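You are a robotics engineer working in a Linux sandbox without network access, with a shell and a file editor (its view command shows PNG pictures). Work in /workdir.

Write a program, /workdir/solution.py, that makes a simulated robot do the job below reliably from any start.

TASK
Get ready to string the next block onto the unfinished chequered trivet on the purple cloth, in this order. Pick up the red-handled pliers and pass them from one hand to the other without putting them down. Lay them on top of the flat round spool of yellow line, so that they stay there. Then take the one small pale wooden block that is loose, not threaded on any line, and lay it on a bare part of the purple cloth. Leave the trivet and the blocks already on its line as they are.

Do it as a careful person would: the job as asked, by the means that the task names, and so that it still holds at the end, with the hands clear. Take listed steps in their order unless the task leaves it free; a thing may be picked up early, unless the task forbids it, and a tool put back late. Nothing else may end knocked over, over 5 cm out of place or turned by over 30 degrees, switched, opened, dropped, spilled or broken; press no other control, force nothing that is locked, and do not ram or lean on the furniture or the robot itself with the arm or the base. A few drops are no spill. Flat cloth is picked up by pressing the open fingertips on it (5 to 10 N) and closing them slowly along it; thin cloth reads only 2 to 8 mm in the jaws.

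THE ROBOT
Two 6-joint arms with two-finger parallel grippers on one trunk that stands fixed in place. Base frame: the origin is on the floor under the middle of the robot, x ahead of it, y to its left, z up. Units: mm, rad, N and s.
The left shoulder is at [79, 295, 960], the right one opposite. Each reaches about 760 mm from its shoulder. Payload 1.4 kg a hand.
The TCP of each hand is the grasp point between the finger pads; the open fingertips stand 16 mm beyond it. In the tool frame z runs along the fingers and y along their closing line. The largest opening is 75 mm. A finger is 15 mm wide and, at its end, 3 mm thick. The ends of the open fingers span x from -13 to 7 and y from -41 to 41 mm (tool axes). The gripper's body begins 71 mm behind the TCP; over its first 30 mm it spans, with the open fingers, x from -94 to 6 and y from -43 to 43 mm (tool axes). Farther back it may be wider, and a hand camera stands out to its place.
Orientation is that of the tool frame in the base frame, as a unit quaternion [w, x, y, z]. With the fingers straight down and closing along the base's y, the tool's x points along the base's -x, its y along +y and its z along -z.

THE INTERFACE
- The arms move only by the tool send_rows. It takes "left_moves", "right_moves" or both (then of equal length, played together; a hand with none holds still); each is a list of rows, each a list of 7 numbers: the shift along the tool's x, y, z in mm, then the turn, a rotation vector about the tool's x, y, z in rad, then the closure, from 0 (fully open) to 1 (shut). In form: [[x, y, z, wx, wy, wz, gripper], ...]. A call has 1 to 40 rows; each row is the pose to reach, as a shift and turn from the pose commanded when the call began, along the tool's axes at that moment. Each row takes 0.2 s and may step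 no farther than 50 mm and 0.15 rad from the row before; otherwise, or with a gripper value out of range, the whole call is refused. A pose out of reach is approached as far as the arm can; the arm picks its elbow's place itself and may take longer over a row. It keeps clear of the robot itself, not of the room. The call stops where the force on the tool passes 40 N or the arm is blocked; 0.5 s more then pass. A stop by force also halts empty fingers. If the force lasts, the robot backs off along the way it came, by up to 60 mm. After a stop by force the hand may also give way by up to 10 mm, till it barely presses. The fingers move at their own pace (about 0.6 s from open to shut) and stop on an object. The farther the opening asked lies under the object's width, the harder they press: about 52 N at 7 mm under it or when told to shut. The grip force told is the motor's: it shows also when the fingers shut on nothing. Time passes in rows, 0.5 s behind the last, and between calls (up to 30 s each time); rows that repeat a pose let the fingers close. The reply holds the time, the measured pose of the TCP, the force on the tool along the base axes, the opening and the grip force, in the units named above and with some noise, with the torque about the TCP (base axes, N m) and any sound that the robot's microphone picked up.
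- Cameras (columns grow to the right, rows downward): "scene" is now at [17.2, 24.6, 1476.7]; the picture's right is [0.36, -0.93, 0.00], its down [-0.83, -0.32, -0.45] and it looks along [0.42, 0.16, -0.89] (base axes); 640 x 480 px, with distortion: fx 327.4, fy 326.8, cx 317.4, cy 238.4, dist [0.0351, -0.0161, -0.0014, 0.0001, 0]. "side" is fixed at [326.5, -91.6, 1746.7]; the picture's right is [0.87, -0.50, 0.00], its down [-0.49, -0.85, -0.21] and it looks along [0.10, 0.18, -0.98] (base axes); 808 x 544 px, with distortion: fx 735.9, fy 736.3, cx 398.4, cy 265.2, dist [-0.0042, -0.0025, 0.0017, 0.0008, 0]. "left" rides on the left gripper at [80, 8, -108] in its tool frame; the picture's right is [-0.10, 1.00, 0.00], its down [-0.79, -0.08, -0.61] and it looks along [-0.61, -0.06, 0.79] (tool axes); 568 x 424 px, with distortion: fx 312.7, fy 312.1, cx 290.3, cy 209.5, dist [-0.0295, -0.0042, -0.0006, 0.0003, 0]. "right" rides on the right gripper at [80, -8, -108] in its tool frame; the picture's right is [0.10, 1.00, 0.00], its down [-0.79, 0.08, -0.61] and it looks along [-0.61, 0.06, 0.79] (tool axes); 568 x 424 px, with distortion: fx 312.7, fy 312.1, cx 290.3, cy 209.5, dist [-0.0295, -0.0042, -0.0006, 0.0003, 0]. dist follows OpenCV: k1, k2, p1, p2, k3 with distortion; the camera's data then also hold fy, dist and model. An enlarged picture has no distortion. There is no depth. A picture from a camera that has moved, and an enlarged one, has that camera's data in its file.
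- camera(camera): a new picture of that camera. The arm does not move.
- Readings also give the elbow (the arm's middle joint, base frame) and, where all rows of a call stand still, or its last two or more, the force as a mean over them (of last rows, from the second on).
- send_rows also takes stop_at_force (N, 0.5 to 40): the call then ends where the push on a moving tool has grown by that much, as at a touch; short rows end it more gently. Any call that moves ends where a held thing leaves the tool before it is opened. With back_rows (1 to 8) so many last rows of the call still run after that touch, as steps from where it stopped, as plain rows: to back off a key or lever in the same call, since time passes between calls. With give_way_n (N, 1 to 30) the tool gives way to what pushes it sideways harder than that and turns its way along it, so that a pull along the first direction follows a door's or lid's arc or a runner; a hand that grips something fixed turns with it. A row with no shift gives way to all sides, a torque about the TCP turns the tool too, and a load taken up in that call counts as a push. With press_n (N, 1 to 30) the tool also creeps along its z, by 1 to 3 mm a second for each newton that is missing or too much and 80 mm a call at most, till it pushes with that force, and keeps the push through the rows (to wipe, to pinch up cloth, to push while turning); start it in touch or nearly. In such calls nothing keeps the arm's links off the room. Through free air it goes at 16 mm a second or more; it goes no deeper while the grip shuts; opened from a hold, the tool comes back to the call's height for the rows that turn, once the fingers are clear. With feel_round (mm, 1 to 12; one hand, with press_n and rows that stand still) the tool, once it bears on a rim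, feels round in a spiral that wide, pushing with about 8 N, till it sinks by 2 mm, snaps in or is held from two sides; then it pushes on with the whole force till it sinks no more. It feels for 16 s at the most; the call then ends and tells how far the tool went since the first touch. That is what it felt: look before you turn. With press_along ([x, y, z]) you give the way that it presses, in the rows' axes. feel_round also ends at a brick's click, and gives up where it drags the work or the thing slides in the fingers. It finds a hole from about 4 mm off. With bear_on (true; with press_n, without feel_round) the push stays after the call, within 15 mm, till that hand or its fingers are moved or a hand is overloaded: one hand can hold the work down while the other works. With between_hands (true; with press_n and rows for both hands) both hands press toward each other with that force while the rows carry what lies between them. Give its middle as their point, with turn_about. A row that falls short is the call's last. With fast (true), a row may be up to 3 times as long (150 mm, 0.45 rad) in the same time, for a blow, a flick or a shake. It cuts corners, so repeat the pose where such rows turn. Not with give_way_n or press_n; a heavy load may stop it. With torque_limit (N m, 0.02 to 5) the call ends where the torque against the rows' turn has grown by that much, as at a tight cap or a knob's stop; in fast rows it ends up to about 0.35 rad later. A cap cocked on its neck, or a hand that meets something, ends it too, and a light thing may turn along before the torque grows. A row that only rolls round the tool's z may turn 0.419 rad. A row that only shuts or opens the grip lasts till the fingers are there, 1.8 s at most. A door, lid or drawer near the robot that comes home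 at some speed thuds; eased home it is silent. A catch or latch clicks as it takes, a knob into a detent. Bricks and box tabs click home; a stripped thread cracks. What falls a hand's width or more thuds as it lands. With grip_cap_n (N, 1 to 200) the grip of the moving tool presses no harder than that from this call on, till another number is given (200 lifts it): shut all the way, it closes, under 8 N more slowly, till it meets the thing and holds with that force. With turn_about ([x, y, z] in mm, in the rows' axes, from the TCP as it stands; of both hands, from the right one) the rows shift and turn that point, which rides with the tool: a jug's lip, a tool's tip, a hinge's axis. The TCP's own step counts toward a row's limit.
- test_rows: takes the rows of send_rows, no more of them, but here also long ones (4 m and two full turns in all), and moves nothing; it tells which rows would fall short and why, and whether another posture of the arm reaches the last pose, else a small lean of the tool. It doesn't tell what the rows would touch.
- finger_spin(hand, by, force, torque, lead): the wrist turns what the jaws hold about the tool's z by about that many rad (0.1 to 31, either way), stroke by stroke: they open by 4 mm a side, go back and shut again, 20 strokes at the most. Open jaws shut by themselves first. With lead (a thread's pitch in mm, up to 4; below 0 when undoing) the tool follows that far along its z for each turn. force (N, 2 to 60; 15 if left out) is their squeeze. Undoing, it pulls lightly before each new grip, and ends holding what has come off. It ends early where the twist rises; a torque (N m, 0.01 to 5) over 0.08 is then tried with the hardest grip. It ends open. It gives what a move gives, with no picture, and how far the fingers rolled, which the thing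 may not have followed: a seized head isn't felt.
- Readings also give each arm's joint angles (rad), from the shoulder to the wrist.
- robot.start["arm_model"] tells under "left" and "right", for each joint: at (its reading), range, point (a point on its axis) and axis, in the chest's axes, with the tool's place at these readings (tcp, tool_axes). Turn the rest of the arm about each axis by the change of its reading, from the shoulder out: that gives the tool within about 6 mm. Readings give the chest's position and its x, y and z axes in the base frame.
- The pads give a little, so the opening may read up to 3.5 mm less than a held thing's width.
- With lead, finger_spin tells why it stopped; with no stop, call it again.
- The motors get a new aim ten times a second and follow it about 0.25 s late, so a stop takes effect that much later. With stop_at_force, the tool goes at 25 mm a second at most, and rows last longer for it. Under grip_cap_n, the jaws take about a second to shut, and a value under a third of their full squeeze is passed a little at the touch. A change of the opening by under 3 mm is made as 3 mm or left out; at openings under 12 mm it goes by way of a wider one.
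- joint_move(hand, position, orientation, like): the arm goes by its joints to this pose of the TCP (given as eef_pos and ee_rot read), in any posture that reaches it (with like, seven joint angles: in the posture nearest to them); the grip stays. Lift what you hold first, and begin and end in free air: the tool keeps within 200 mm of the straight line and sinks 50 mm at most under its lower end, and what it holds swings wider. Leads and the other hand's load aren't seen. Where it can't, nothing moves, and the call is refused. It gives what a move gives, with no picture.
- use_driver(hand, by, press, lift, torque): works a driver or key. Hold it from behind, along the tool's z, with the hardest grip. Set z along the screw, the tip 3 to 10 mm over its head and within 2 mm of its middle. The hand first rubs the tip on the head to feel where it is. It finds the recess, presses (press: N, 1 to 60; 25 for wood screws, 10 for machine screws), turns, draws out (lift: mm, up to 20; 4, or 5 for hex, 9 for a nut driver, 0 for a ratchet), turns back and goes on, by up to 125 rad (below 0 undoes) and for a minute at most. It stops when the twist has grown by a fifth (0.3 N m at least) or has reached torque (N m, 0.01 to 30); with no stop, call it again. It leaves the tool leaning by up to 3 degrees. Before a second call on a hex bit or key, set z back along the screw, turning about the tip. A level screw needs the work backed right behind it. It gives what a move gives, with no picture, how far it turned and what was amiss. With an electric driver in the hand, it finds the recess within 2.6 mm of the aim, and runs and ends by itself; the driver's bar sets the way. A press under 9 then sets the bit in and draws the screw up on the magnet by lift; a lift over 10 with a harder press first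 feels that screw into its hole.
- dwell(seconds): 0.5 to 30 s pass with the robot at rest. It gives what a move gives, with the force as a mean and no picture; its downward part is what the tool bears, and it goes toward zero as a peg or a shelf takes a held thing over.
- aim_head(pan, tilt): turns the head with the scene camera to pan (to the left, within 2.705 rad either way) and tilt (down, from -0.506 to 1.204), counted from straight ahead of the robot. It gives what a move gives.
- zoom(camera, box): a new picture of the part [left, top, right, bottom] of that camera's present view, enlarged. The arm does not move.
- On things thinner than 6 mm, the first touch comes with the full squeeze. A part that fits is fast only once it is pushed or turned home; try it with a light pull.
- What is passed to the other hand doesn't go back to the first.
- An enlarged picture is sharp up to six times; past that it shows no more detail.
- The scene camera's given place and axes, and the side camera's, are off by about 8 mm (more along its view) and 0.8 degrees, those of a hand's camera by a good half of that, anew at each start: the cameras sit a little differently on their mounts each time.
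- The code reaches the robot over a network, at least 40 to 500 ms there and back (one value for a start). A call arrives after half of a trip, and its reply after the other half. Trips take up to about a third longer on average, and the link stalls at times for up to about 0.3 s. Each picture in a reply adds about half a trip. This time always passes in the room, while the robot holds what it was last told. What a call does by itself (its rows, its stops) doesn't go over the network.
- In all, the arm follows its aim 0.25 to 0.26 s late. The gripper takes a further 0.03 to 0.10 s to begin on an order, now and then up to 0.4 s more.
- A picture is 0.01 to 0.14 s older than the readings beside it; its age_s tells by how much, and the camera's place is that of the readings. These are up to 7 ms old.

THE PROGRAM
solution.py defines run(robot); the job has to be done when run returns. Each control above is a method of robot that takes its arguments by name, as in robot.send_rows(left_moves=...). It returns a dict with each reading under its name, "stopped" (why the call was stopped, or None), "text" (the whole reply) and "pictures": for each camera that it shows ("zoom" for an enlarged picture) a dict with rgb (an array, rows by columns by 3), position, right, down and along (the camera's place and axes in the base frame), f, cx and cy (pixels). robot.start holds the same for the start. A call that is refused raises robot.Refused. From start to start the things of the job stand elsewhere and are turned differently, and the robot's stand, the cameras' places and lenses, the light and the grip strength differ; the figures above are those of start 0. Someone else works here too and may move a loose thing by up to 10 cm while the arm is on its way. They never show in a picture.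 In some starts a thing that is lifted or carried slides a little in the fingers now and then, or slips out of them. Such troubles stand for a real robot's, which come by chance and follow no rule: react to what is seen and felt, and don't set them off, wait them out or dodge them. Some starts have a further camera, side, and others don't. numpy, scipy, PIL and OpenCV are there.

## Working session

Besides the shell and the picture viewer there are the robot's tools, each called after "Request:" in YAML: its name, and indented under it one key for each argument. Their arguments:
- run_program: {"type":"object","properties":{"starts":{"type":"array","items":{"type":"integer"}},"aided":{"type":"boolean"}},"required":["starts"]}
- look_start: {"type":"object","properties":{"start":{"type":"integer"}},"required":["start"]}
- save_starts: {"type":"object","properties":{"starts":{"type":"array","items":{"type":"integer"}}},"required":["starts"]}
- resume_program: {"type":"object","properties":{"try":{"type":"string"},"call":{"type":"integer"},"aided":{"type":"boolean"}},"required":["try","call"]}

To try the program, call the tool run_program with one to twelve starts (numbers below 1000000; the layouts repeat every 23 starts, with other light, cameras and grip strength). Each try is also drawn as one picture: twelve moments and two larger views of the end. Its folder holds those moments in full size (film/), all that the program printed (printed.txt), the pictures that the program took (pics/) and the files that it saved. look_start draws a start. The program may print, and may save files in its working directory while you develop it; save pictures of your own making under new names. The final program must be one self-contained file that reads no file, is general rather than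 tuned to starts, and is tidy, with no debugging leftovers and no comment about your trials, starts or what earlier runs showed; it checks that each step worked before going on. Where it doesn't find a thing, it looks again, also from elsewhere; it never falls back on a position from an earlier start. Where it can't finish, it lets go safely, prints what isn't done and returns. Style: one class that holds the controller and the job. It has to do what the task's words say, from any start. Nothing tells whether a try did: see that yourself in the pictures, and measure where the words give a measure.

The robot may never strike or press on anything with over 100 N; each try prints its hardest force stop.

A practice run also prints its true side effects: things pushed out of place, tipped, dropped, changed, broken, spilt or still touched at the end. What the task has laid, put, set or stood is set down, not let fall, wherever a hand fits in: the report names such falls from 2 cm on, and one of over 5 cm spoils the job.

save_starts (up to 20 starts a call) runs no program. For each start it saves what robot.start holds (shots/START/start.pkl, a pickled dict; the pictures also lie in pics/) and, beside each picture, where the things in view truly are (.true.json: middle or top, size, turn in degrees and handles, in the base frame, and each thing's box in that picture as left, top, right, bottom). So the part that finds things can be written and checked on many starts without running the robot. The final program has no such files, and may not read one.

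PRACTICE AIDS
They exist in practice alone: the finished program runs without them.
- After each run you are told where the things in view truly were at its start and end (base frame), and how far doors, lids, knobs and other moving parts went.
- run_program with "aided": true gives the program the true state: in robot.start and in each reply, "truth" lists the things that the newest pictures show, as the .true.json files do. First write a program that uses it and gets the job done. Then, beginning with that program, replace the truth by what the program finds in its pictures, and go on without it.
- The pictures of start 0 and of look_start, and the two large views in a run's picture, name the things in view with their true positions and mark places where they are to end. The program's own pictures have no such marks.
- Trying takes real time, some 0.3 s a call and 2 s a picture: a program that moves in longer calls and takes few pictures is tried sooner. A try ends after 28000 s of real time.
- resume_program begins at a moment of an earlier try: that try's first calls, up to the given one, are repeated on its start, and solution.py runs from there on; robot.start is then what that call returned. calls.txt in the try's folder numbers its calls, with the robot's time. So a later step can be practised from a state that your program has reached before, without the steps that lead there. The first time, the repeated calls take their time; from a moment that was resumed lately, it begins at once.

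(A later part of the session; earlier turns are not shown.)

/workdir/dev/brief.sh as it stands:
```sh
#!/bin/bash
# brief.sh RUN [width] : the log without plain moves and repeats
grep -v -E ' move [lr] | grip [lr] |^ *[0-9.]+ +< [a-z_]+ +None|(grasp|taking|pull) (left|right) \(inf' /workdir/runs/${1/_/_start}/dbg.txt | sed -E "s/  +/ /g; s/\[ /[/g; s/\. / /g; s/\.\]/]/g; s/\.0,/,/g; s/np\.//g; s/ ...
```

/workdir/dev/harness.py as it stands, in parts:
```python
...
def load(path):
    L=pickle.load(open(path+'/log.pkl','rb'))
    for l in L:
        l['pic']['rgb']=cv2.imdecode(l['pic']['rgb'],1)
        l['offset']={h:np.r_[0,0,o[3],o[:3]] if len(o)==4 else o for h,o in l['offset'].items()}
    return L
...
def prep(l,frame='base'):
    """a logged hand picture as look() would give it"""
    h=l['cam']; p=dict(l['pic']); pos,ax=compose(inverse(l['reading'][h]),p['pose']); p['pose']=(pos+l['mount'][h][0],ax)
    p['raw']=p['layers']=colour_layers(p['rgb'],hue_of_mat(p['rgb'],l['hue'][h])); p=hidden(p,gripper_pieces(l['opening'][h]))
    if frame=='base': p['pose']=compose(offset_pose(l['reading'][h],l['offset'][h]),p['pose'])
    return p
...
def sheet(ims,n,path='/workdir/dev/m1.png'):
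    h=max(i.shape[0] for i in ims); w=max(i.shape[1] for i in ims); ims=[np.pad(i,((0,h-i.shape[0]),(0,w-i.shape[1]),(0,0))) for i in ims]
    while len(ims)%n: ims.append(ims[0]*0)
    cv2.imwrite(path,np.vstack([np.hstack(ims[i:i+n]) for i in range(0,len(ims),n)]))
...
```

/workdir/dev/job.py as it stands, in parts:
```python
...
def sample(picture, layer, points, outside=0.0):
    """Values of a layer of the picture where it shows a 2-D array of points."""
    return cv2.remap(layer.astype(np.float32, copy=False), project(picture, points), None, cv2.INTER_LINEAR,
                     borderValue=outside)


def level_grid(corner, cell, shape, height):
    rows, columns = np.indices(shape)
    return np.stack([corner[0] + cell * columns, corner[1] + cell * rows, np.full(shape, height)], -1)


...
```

View /workdir/dev/m1.png

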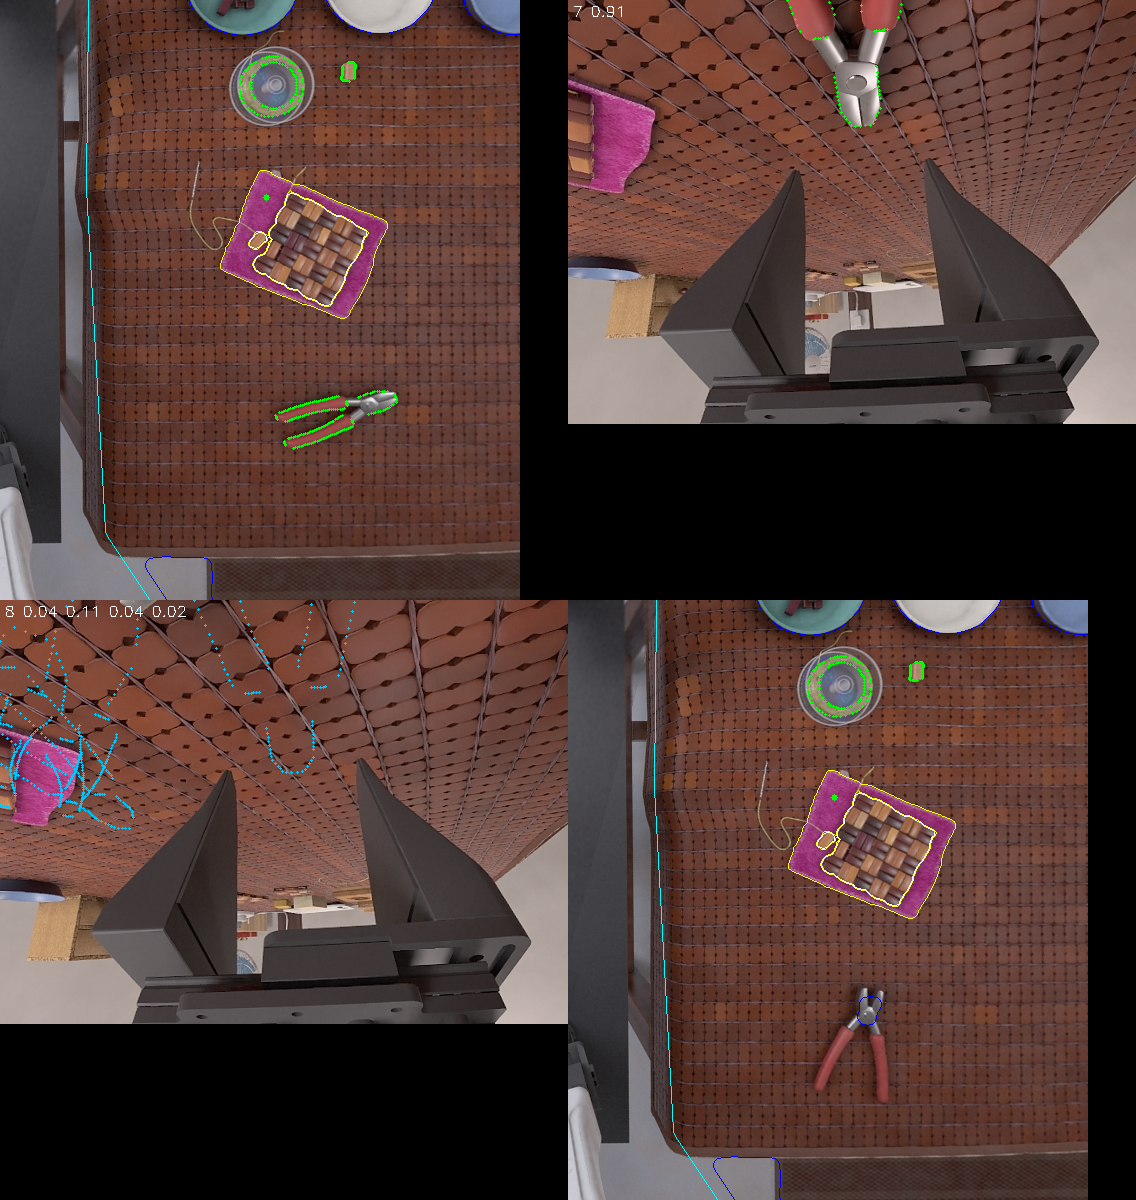

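```bash
cd /workdir; ls runs/015_start15 runs/015_start15/film; cat runs/015_start15/printed.txt; python - <<'E'
import sys; sys.path.insert(0,'/workdir/dev')
from harness import *
L=load('/workdir/runs/015_start15')
for i in (2,7,8,9,15):
    print(i,L[i]['time'],L[i]['truth'].get('pliers'))
E
grep -n "" runs/015_start15/dbg.txt | sed -n 8,20p | cut -c1-200; ls runs/015_start15/*.txt; grep -l -i "hinge\|joint" runs/*/printed.txt | head
```

```text
runs/015_start15:
calls.txt
dbg.txt
film
film.png
log.pkl
maps.pkl
moves.pkl
pics
printed.txt
solution.py

runs/015_start15/film:
00_0s.png
01_15s.png
02_69s.png
03_111s.png
04_149s.png
05_189s.png
06_248s.png
07_282s.png
08_364s.png
09_425s.png
10_538s.png
11_608s.png
Not done: pass the pliers from one hand to the other
Not done: lay the pliers on the spool
Not done: lay the loose block on the cloth
2 14.9 {'name': 'pliers', 'centre': [593.0, 298.0, 768.0], 'size': [173.0, 40.0, 16.0], 'yaw': -18.0, 'tilt': 1, 'foot_top_z': [758.0, 777.0], 'handles': [[557.0, 318.0, 767.0]]}
7 50.2 {'name': 'pliers', 'centre': [593.0, 298.0, 768.0], 'size': [173.0, 40.0, 16.0], 'yaw': -18.0, 'tilt': 1, 'foot_top_z': [758.0, 777.0], 'handles': [[557.0, 318.0, 767.0]]}
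8 54.3 {'name': 'pliers', 'centre': [510.0, 344.0, 768.0], 'size': [173.0, 40.0, 16.0], 'yaw': -66.0, 'tilt': 1, 'foot_top_z': [758.0, 777.0], 'handles': [[500.0, 384.0, 767.0]]}
9 70.6 {'name': 'pliers', 'centre': [510.0, 344.0, 768.0], 'size': [173.0, 40.0, 16.0], 'yaw': -66.0, 'tilt': 1, 'foot_top_z': [758.0, 777.0], 'handles': [[500.0, 384.0, 767.0]]}
15 111.0 {'name': 'pliers', 'centre': [510.0, 344.0, 768.0], 'size': [173.0, 40.0, 16.0], 'yaw': -66.0, 'tilt': 1, 'foot_top_z': [758.0, 777.0], 'handles': [[500.0, 384.0, 767.0]]}
8:  14.9   = taking right (9.5, [-23.    0.    3.5] z(0,0) x[-1.  0.  0.])
9:  14.9   = pliers_grasp right (inf, [648.9 286.4 777.9] z(162,30) x[-0.83  0.26  0.5 ], 55.0)
10:  14.9   = taking left (14.8, [-28.    0.    4.6] z(0,35) x[-0.82  0.   -0.57])
11:  14.9   > pick_up left pliers pliers_grasp 200
12:  14.9    = pliers_grasp left (2.6, [640.4 289.1 777.4] z(-18,30) x[-0.83  0.26 -0.5 ], 55.0)
13:  41.2    grip l (55.0) 54.9 0.1
14:  50.2    move l [624. 294. 844.] err [ 0.7 -0.8 -0.8] [-0.1 -0.  -0.1] trim [0. 0. 1.] op 54.9 
15:  50.2    sight #7 l pliers [595.  303.9 768. ]@-19 0.91/0.30 off [0. 0. 1.] [ 0.2 -2.3 -1.6] true [593.0, 298.0, 768.0]@-18
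16:  50.2    = pliers_grasp left (1.9, [637.2 289.6 777.4] z(-19,30) x[-0.82  0.28 -0.5 ], 55.0)
17:  54.3    move l [624. 293. 815.] err [-3.4  0.1 -1.4] [0.  0.3 0.1] trim [2. 0. 1.] op 54.9 
18:  54.3    sight #8 l pliers None 0.04/0.48 0.11/0.73 0.04/0.78 0.02/0.76 off [0. 0. 2.] [ 0.2 -2.2 -1.6] true [510.0, 344.0, 768.0]@-66
19:  54.3    = descend left False
20:  59.8    move l [620. 296. 831.] err [ 0.4  1.1 -3.2] [-0.   0.   0.1] trim [ 2. -0.  3.] op 54.9 
runs/015_start15/calls.txt
runs/015_start15/dbg.txt
runs/015_start15/printed.txt
runs/003_start0/printed.txt
```

```bash
cd /workdir; dev/brief.sh 015_17 170 | grep -v "= taking\|= pliers_grasp\|= laying\|block_grasp" | head -80
```

```text
 0 > pass_pliers
 16 survey #2 {pliers: [341 443 768 ]@103, spool: [534 -114 782 ]@50, block: [694 44 764 ]@-116, cloth: [568 118 762 ]@0} yaw 45 {pliers: False, block: False} ..
 16 > pick_up left pliers pliers_grasp 200
 42 sight #7 l pliers [345 466 768 ]@103 0.93/0.74 off [0 0 -2] [-3 2 0.9] true [358, 454, 768.0]@103
 45 sight #8 l pliers [343 468 768 ]@103 0.96/0.57 off [0 0 -3] [-3 2 0.6] true [358, 454, 768.0]@103
 48 sight #9 l pliers [344 467 768 ]@103 0.96/0.54 off [0 0 -3] [-4 2 0.6] true [358, 454, 768.0]@103
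 52 sight #10 l pliers [344 467 768 ]@103 0.95/0.52 off [0 0 -3] [-4 2 0.7] true [358, 454, 768.0]@103
 57 ODD False stopped in row 8 (left hand): the held thing left the tool; the commanded pose is now the measured one [stopped in row 8 (left hand): the held thing left th
 57 = line left False
 57 < pick_up False
 57 > pass_pliers
 66 survey #11 {pliers: [345 449 768 ]@103, spool: [534 -114 782 ]@50, block: [694 44 764 ]@-115, cloth: [568 118 762 ]@0} yaw 45 {pliers: False, block: False} ..
 66 > pick_up left pliers pliers_grasp 200
 88 sight #16 l pliers [348 471 768 ]@103 0.96/0.69 off [0 0 -3] [-3 2 0.7] true [361, 460, 768.0]@103
 91 sight #17 l pliers [347 474 768 ]@103 0.96/0.54 off [0 0 -3] [-3 2 0.6] true [361, 460, 768.0]@103
 95 sight #18 l pliers [346 474 768 ]@103 0.95/0.54 off [0 0 -3] [-4 2 0.5] true [361, 460, 768.0]@103
 99 sight #19 l pliers [348 473 768 ]@103 0.97/0.52 off [0 0 -3] [-4 2 0.6] true [361, 460, 768.0]@103
 104 held #20 l [49 -1 14.4] x [-0.99 0.02 -0.12] z [0.12 -0 -0.99] 0.98/0.41
 104 < pick_up True
 104 > hand_over left right
 106 = meeting left [550 20 926.5] z(-84,97)
 116 ODD False stopped in row 14 (left hand): the held thing left the tool; the commanded pose is now the measured one [stopped in row 14 (left hand): the held thing left
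 116 = travel left False
 116 < hand_over False 0.98/0.41
 116 > pass_pliers
 123 survey #21 {pliers: [424 417 768 ]@88, spool: [534 -114 782 ]@50, block: [694 44 764 ]@-115, cloth: [568 118 762 ]@0} yaw 45 {pliers: False, block: False} ..
 123 > pick_up left pliers pliers_grasp 200
 145 sight #26 l pliers [432 436 768 ]@88 0.93/0.65 off [0 0 -2] [-3 3 0.4] true [441, 427, 768.0]@89
 149 sight #27 l pliers [430 439 768 ]@88 0.96/0.53 off [0 0 -3] [-3 3 0.1] true [441, 427, 768.0]@89
 153 sight #28 l pliers [430 440 768 ]@88 0.96/0.54 off [0 0 -3] [-3 3 0.1] true [441, 427, 768.0]@89
 156 sight #29 l pliers [430 440 768 ]@88 0.95/0.54 off [0 0 -2] [-3 3 0.1] true [441, 427, 768.0]@89
 162 held #30 l [48 -1 6.5] x [-1 0.01 0.01] z [-0.01 0 -1 ] 0.99/0.42
 162 < pick_up True
 162 > hand_over left right
 164 = meeting left [501 48 905.5] z(-83,94)
 172 ODD False stopped in row 7 (left hand): the held thing left the tool; the commanded pose is now the measured one [stopped in row 7 (left hand): the held thing left t
 172 = travel left False
 172 < hand_over False 0.99/0.42
 172 > pass_pliers
 179 survey #31 {pliers: [435 432 768 ]@83, spool: [534 -114 782 ]@50, block: [694 44 764 ]@-115, cloth: [568 118 762 ]@0} yaw 45 {pliers: False, block: False} ..
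 179 > pick_up left pliers pliers_grasp 200
 201 sight #36 l pliers [444 450 768 ]@83 0.95/0.66 off [0 0 -3] [-3 3 0.4] true [452, 440, 768.0]@83
 204 sight #37 l pliers [442 454 768 ]@83 0.95/0.54 off [0 0 -3] [-3 3 0.2] true [452, 440, 768.0]@83
 208 sight #38 l pliers [442 455 768 ]@83 0.94/0.54 off [0 0 -3] [-3 3 -0.1] true [452, 440, 768.0]@83
 211 sight #39 l pliers [442 456 768 ]@83 0.94/0.54 off [0 0 -2] [-3 3 0 ] true [452, 440, 768.0]@83
 217 held #40 l [49 -0 6.5] x [-1 0 0.01] z [-0.01 0.01 -1 ] ..
 217 < pick_up True
 217 > hand_over left right
 223 = meeting left [501 48 906 ] z(-83,94)
 243 held #41 l [49 -1 6.3] x [-1 0.01 0.01] z [-0.01 -0.01 -1 ] ..
 294 held #46 r [-22 0 5.8] x [-0.99 0 0.13] z [-0.13 -0 -0.99] ..
 294 < hand_over True ..
 294 > lay_pliers
 294 > put_down right spool
 328 held #47 r [-22 0 6.2] x [-0.99 0.01 0.14] z [-0.14 -0.03 -0.99] 0.98/0.71
 328 sight #47 r spool [534 -114 782 ]@50 0.98/0.71 0.71/0.38 off [-5 -14 6] [0 2 2.4] true [540, -102, 771.0]@49
 331 held #48 r [-21 0 5.8] x [-0.99 0.01 0.13] z [-0.13 -0.03 -0.99] 0.99/0.71
 331 sight #48 r spool [535 -111 782 ]@50 0.99/0.71 0.66/0.27 off [-5 -14 7] [-0 2 1.7] true [540, -102, 771.0]@49
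 334 held #49 r [-22 0 6.2] x [-0.99 0.01 0.13] z [-0.13 -0.03 -0.99] 0.99/0.71
 334 sight #49 r spool [535 -111 782 ]@50 0.99/0.71 off [-5 -14 9] [-0 3 1.6] true [540, -102, 771.0]@49
 338 held #50 r [-21 0 6.2] x [-0.99 0.01 0.13] z [-0.13 -0.03 -0.99] 0.98/0.71
 338 sight #50 r spool [535 -111 782 ]@50 0.98/0.71 off [-5 -14 10] [-0 3 1.7] true [540, -102, 771.0]@49
 347 < put_down [527 -116 807.2] z(-36,180)
 357 survey #52 {pliers: [527 -117 790 ]@28, spool: [536 -111 782 ]@-140, block: [694 44 764 ]@-114, cloth: [568 118 762 ]@0} yaw 45 {pliers: True_, block: False} ..
 357 > lay_block
 357 > pull_block
 357 = block_pull left (2.9, [701 40 772.6] z(-22,44), 0, [-69 28 -0 ])
 357 = block_pull right (12.1, [696 45 775.5] z(-2,60), 0, [-75 2 -0])
 380 sight #57 l block [694 44 764 ]@-116 .. off [-7 -3 -17] [1 5 0.2] true [703, 55, 764.0]@67
 380 = block_pull left (2.4, [701 40 772.6] z(-22,44), 0, [-69 28 -0 ])
 382 sight #58 l block [695 48 764 ]@-114 .. off [-7 -3 -18] [1 5 0 ] true [703, 55, 764.0]@67
 385 sight #59 l block [696 48 764 ]@-115 .. off [-7 -3 -18] [1 5 -0.2] true [703, 55, 764.0]@67
 389 sight #60 l block [696 48 764 ]@-115 off [-7 -3 -17] [1 5 -0.4] true [704, 55, 764.0]@67
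 399 < pull_block True
 414 sight #62 l block [639 62 764 ]@-110 .. off [-7 -3 -13] [1 4 0.7] true [647, 74, 764.0]@71
 419 sight #63 l block [641 63 764 ]@-106 .. off [-7 -3 -13] [1 4 0.5] true [647, 74, 764.0]@71
 422 sight #64 l block [642 63 764 ]@-105 .. off [-7 -3 -13] [1 4 0.6] true [647, 74, 764.0]@71
 426 sight #65 l block [643 63 764 ]@-106 .. off [-7 -3 -13] [1 4 0.9] true [647, 74, 764.0]@71
 432 < pick_up True
 432 > put_down left cloth
```

```bash
cd /workdir; python - <<'E'
import sys; sys.path.insert(0,'/workdir/dev')
from harness import *
L=load('/workdir/runs/015_start15')
ims=[]
for i,l in enumerate(L):
    if l['cam']=='left' and 'pliers' in l['truth'] and i>8 and len(ims)<6:
        p=prep(l); g=level_grid(np.array([400,250.]),0.5,(440,440),768.)
        im=sample(p,p['rgb'],g,(0,0,0)).astype(np.uint8)[...,::-1].copy(); cv2.putText(im,str(i),(4,16),0,.5,(255,255,255),1); ims.append(im)
sheet(ims,3)
E
```

```text
(no output)
```

View /workdir/dev/m1.png

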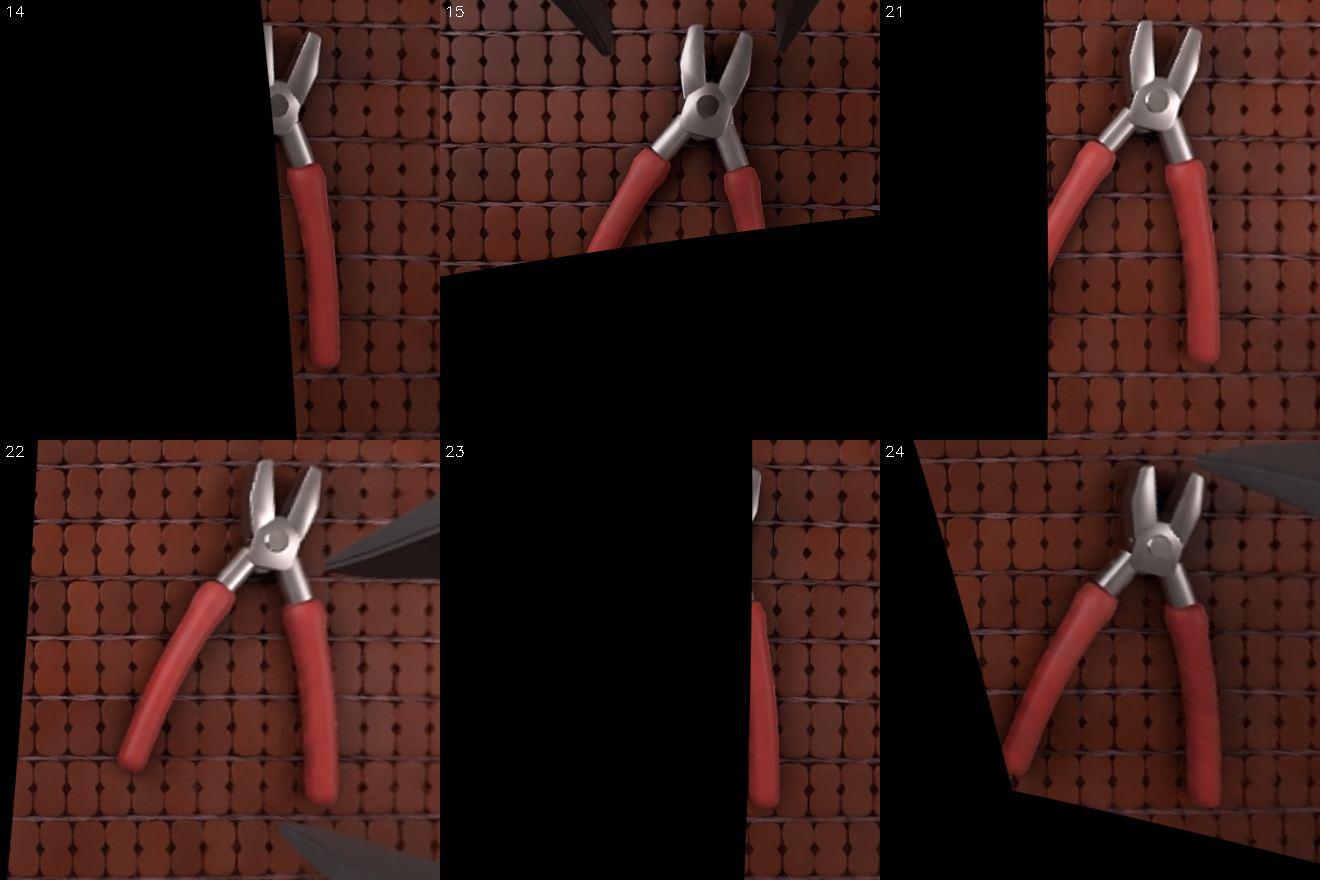

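```bash
cd /workdir; grep -h "ODD" runs/01[2-5]_*/dbg.txt | sed -E 's/^ *[0-9.]+ +//; s/[0-9]+(\.[0-9]+)?/N/g' | cut -c1-520 | sort | uniq -c | sort -rn | head; grep -n -A14 "ODD" runs/015_start13/dbg.txt | cut -c1-210 | head -60
```

```text
      4 ODD False None ['left hand out of reach, approached as far as the arm can: row N (row N: the arm would meet the other arm; short by N mm and N rad)'] N [N, -N, N]
      3 ODD False stopped in row N (left hand): the held thing left the tool; the commanded pose is now the measured one ['stopped in row N (left hand): the held thing left the tool; the commanded pose is now the measured one'] N [N, N, N]
      1 ODD False None ["left hand out of reach, approached as far as the arm can: row N (row N: the arm can't take that pose from this posture; short by N mm and N rad)"] N [N, N, N]
53: 165.0    ODD False None ['left hand out of reach, approached as far as the arm can: row 32 (row 32: the arm would meet the other arm; short by 6.0 mm and 0.017 rad)'] 54.2 [600.9, -88.0, 958.4]
54- 165.0    move l [601. -88. 957.] err [43.  41.3  5.1] [-1.1 -0.5  7.5] trim [0. 0. 0.] op 54.2 
55- 165.0    = travel left False
56- 165.0   < hand_over  False 0.89/0.65 0.88/0.64 0.88/0.64 0.89/0.64 0.89/0.64 0.89/0.64 0.88/0.64 0.88/0.64 0.88/0.64 0.88/0.64 0.88/0.64 0.83/0.64
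57- 165.0  < pass_pliers  None
58- 165.0  > pass_pliers
59- 165.0   > hand_over left right
60- 166.0    grip r (75.0) 74.0 0.0
61- 166.0    = taking right (2.0, [-1.   0.   3.5] z(0,0) x[-1.  0.  0.])
62- 166.0    = meeting left [ 557.9 -129.3  951.4] z(-98,100) x[ 0.02 -0.17 -0.98]
63: 172.3    ODD False None ['left hand out of reach, approached as far as the arm can: row 1 (row 1: the arm would meet the other arm; short by 14.0 mm and 0.052 rad)'] 54.2 [600.7, -88.4, 958.2]
64- 172.3    move l [601. -88. 956.] err [42.8 40.9  4.9] [-1.  -0.4  7.7] trim [0. 0. 0.] op 54.2 
65- 172.3    = travel left False
66- 172.3   < hand_over  False 0.89/0.65 0.88/0.64 0.88/0.64 0.89/0.64 0.89/0.64 0.89/0.64 0.88/0.64 0.88/0.64 0.88/0.64 0.88/0.64 0.88/0.64 0.83/0.64
67- 172.3  < pass_pliers  None
68- 172.3  > pass_pliers
69- 172.3   > hand_over left right
70- 173.2    grip r (75.0) 74.0 0.1
71- 173.2    = taking right (2.0, [-1.   0.   3.5] z(0,0) x[-1.  0.  0.])
72- 173.2    = meeting left [ 557.9 -129.3  951.4] z(-98,100) x[ 0.02 -0.17 -0.98]
73: 180.0    ODD False None ['left hand out of reach, approached as far as the arm can: row 1 (row 1: the arm would meet the other arm; short by 14.0 mm and 0.052 rad)'] 54.2 [600.8, -88.9, 958.4]
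74- 180.0    move l [601. -89. 957.] err [42.9 40.4  5.1] [-1.  -0.3  7.6] trim [0. 0. 0.] op 54.2 
75- 180.0    = travel left False
76- 180.0   < hand_over  False 0.89/0.65 0.88/0.64 0.88/0.64 0.89/0.64 0.89/0.64 0.89/0.64 0.88/0.64 0.88/0.64 0.88/0.64 0.88/0.64 0.88/0.64 0.83/0.64
77- 180.0  < pass_pliers  None
78- 180.0  > pass_pliers
79- 180.0   > hand_over left right
80- 180.9    grip r (75.0) 74.0 0.1
81- 180.9    = taking right (2.0, [-1.   0.   3.5] z(0,0) x[-1.  0.  0.])
82- 180.9    = meeting left [ 557.9 -129.3  951.4] z(-98,100) x[ 0.02 -0.17 -0.98]
83: 187.6    ODD False None ['left hand out of reach, approached as far as the arm can: row 1 (row 1: the arm would meet the other arm; short by 20.0 mm and 0.07 rad)'] 54.2 [600.6, -89.4, 958.7]
84- 187.6    move l [601. -89. 957.] err [42.7 39.9  5.4] [-1.  -0.3  7.6] trim [0. 0. 0.] op 54.2 
85- 187.6    = travel left False
86- 187.6   < hand_over  False 0.89/0.65 0.88/0.64 0.88/0.64 0.89/0.64 0.89/0.64 0.89/0.64 0.88/0.64 0.88/0.64 0.88/0.64 0.88/0.64 0.88/0.64 0.83/0.64
87- 187.6  < pass_pliers  None
88- 187.6  > let_go
89- 187.6   > put_down left table
90- 189.6    move r [491. -81. 942.] err [-7.2 -5.8 -9.6] [-1.9  2.4  0.7] trim [4. 2. 7.] op 74.1 
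91- 201.6    move r [ 294. -358.  966.] err [4.1 2.5 5.6] [ 1.3 -1.3 -0.3] trim [2. 1. 4.] op 75.0 
92- 201.6    = laying left (0.7, [455.4 398.2 775.6] z(73,6) x[0.14 0.98 0.11], 63.2)
93- 218.0    move l [485. 356. 859.] err [ 30.5 -38.   13.6] [ -0.8  -1.6 -10.3] trim [-15.  19.  -7.] op 54.0 
94- 218.0    held #17 l [45.1 -1.9 11.1] x [1.   0.01 0.08] z [ 0.08 -0.02 -1.  ] 0.90/0.65 0.89/0.65 0.89/0.65 0.90/0.65 0.90/0.65 0.87/0.65 0.89/0.65 0.89/0.65 0.89/0.65 0.89/0.65 0.89/0.65 0.89/0.65
95- 218.0    sight #17 l table [463. 450. 760.]@0 0.90/0.65 0.89/0.65 0.89/0.65 0.90/0.65 0.90/0.65 0.87/0.65 0.89/0.65 0.89/0.65 0.89/0.65 0.89/0.65 0.89/0.65 0.89/0.65 off [0. 0. 1.] [-1.2 -3.   1.4] 
96- 218.0    = laying left (0.1, [455.9 396.6 775.9] z(94,5) x[0.17 0.98 0.08], 63.0)
97- 227.2    move l [477. 377. 852.] err [ 20.7 -16.9   6.4] [-0.3 -1.2 -5.5] trim [-25.  25. -10.] op 54.0 
--
181: 439.6    ODD False None ["left hand out of reach, approached as far as the arm can: row 1 (row 1: the arm can't take that pose from this posture; short by 23.0 mm and 0.035 rad)"] 53.0 [538.6, 617.9, 869.5
182- 439.6    move l [539. 618. 872.] err [ 55.3 -22.   18.4] [ 0.7 -0.9  3.8] trim [0. 0. 0.] op 53.0 
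183- 439.6    = travel left False
184- 439.6   < put_down  None
185- 439.6  < let_go  None
186- 439.6  END cpu 210 {'pliers': False, 'block': False}
```

```bash
cd /workdir; grep -n -E " 1(5[5-9]|6[0-9]|7[0-9]|8[0-9])(\.[0-9])? ?s?" runs/015_start13/calls.txt | cut -c1-200 | head -20; head -5 runs/015_start13/calls.txt | cut -c1-200
cat > solution.py <<'E'
import numpy as np
def run(robot):
    def show(tag,r):
        odd=[l for l in r['text'].split('\n') if not l.startswith(('left_','right_','chest','head','left joints','right joints'))]
        print(tag,r['left_eef_pos'],r['left_ee_rot'],r['stopped'],odd)
    show('start',robot.start)
    # tool x is base -x: go out to beyond reach and back in one call
    out=[[-40.0*i,0,0,0,0,0,0] for i in range(1,13)]
    show('out+back',robot.send_rows(left_moves=out+out[::-1][1:6]))
    show('zero',robot.send_rows(left_moves=[[0,0,0,0,0,0,0]]*3))
    show('back100',robot.send_rows(left_moves=[[25.0*i,0,0,0,0,0,0] for i in range(1,5)]))
    show('out',robot.send_rows(left_moves=[[-40.0*i,0,0,0,0,0,0] for i in range(1,9)]))
    show('back200',robot.send_rows(left_moves=[[25.0*i,0,0,0,0,0,0] for i in range(1,9)]))
    show('back100',robot.send_rows(left_moves=[[25.0*i,0,0,0,0,0,0] for i in range(1,5)]))
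    show('to other arm',robot.send_rows(left_moves=[[0,-20.0*i,0,0,0,0,0] for i in range(1,16)]))
    show('away',robot.send_rows(left_moves=[[0,20.0*i,0,0,0,0,0] for i in range(1,11)]))
E
```

```text
39:39 157.8 s send_rows
40:40 165.0 s send_rows
41:41 166.0 s send_rows
42:42 172.3 s send_rows
43:43 173.2 s send_rows
44:44 180.0 s send_rows
45:45 180.9 s send_rows
46:46 187.6 s send_rows
47:47 189.6 s send_rows
1 0.2 s camera
2 0.8 s camera
3 9.5 s send_rows
4 15.4 s send_rows
5 16.8 s aim_head
```

Request:
run_program:
  starts: [0]
  aided: true

```text
start 0: the program ran to its end; ended at 17 s after 8 calls; force stops 0; side effects: none; picture: runs/016_start0/film.png
truly, at the start (base frame, mm): pliers middle [269.0, 356.0, 768.0], turned -23.0 degrees; line spool middle [496.0, -91.0, 771.0], turned -9.0 degrees; pale wooden block middle [641.0, 28.0, 764.0], turned -134.0 degrees; microfibre cloth middle [491.0, 216.0, 761.0], its own corners [[456.0, 336.0, 762.0], [381.0, 153.0, 762.0], [527.0, 93.0, 762.0], [601.0, 282.0, 762.0]], 100% lying open; block pair middle [427.0, 191.0, 767.0], turned to -0.1 degrees (shut 0.0, open 16.0); block pair middle [434.0, 216.0, 767.0], turned to -0.1 degrees (shut 0.0, open 16.0); block pair middle [442.0, 241.0, 767.0], turned to -1.5 degrees (shut 0.0, open 16.0); inner strung block middle [452.0, 186.0, 766.0], turned -17.0 degrees; block pair middle [449.0, 265.0, 767.0], turned to 0.0 degrees (shut 0.0, open 16.0); outer strung block middle [446.0, 160.0, 766.0], turned -3.0 degrees; block pair middle [459.0, 208.0, 766.0], turned to -0.1 degrees (shut 0.0, open 16.0); block pair middle [466.0, 233.0, 766.0], turned to -0.8 degrees (shut 0.0, open 16.0); working line middle [424.0, 116.0,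 762.0]; block pair middle [457.0, 290.0, 767.0], turned to 0.1 degrees (shut 0.0, open 16.0); spool line middle [440.0, -67.0, 764.0]; block pair middle [474.0, 258.0, 766.0], turned to 0.0 degrees (shut 0.0, open 16.0)
truly, at the end (base frame, mm): pliers middle [269.0, 356.0, 768.0], turned -23.0 degrees; line spool middle [496.0, -91.0, 771.0], turned -9.0 degrees; pale wooden block middle [641.0, 28.0, 764.0], turned -134.0 degrees; microfibre cloth middle [491.0, 216.0, 761.0], its own corners [[456.0, 336.0, 762.0], [381.0, 153.0, 762.0], [527.0, 93.0, 762.0], [601.0, 282.0, 762.0]], 100% lying open; spool line middle [440.0, -67.0, 764.0]; threading needle middle [447.0, 34.0, 761.0], turned -35.0 degrees; working line middle [424.0, 116.0, 762.0]; outer strung block middle [446.0, 160.0, 766.0], turned -3.0 degrees; block pair middle [427.0, 191.0, 767.0], turned to -0.1 degrees (shut 0.0, open 16.0); block pair middle [434.0, 216.0, 767.0], turned to -0.1 degrees (shut 0.0, open 16.0); inner strung block middle [452.0, 186.0, 766.0], turned -17.0 degrees; block pair middle [442.0, 241.0, 767.0], turned to -1.5 degrees (shut 0.0, open 16.0); block pair middle [476.0, 176.0, 766.0], turned to -0.1 degrees (shut 0.0, open 16.0); block pair middle [459.0, 208.0, 766.0], turned to -0.1 degrees (shut 0.0, open 16.0); block pair middle [501.0, 169.0, 766.0], turned to -0.1 degrees (shut 0.0, open 16.0); block pair middle [449.0, 265.0, 767.0], turned to 0.0 degrees (shut 0.0, open 16.0)
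truly, parts that move: block pair turns from 0 (shut) to 16 (open) degrees: -0.1 at the start, -0.1 to -0.1 on the way, -0.1 at the end; block pair turns from 0 (shut) to 16 (open) degrees: -0.1 at the start, -0.1 to -0.1 on the way, -0.1 at the end; block pair turns from 0 (shut) to 16 (open) degrees: -1.5 at the start, -1.5 to -1.5 on the way, -1.5 at the end; block pair turns from 0 (shut) to 16 (open) degrees: 0 at the start, 0 to 0 on the way, 0 at the end; block pair turns from 0 (shut) to 16 (open) degrees: -0.1 at the start, -0.1 to -0.1 on the way, -0.1 at the end; block pair turns from 0 (shut) to 16 (open) degrees: -0.8 at the start, -0.8 to -0.8 on the way, -0.8 at the end; block pair turns from 0 (shut) to 16 (open) degrees: 0.1 at the start, 0.1 to 0.1 on the way, 0.1 at the end; block pair turns from 0 (shut) to 16 (open) degrees: 0 at the start, 0 to 0 on the way, 0 at the end
start [330.4, 214.5, 976.7] [0.001, -0.001, 1.0, -0.004] None ['time: 0.0']
out+back [441.7, 213.7, 978.0] [0.005, -0.001, 1.0, -0.004] None ['time: 1.4', 'left hand out of reach, approached as far as the arm can: row 3 (row 3: joint 4 at its end (1 is at the shoulder); short by 8.0 mm and 0.0 rad)']
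zero [443.1, 213.7, 978.1] [0.006, -0.001, 1.0, -0.005] None ['time: 2.8']
back100 [343.9, 216.4, 974.2] [-0.005, 0.0, 1.0, -0.003] None ['time: 4.4']
out [446.3, 213.9, 976.4] [0.011, -0.001, 1.0, -0.006] None ['time: 5.8', 'left hand out of reach, approached as far as the arm can: row 3 (row 3: joint 4 at its end (1 is at the shoulder); short by 16.0 mm and 0.0 rad)']
back200 [248.0, 217.0, 975.2] [0.003, 0.0, 1.0, -0.006] None ['time: 8.2']
back100 [147.6, 213.6, 974.5] [0.005, 0.0, 1.0, -0.009] None ['time: 9.8']
to other arm [143.2, -42.5, 981.9] [-0.01, -0.006, 0.999, 0.036] None ['time: 13.6', 'left hand out of reach, approached as far as the arm can: row 15 (row 15: the arm would meet the other arm; short by 16.0 mm and 0.0 rad)']
away [147.6, 128.2, 973.0] [0.008, -0.001, 1.0, -0.004] None ['time: 16.4']
```

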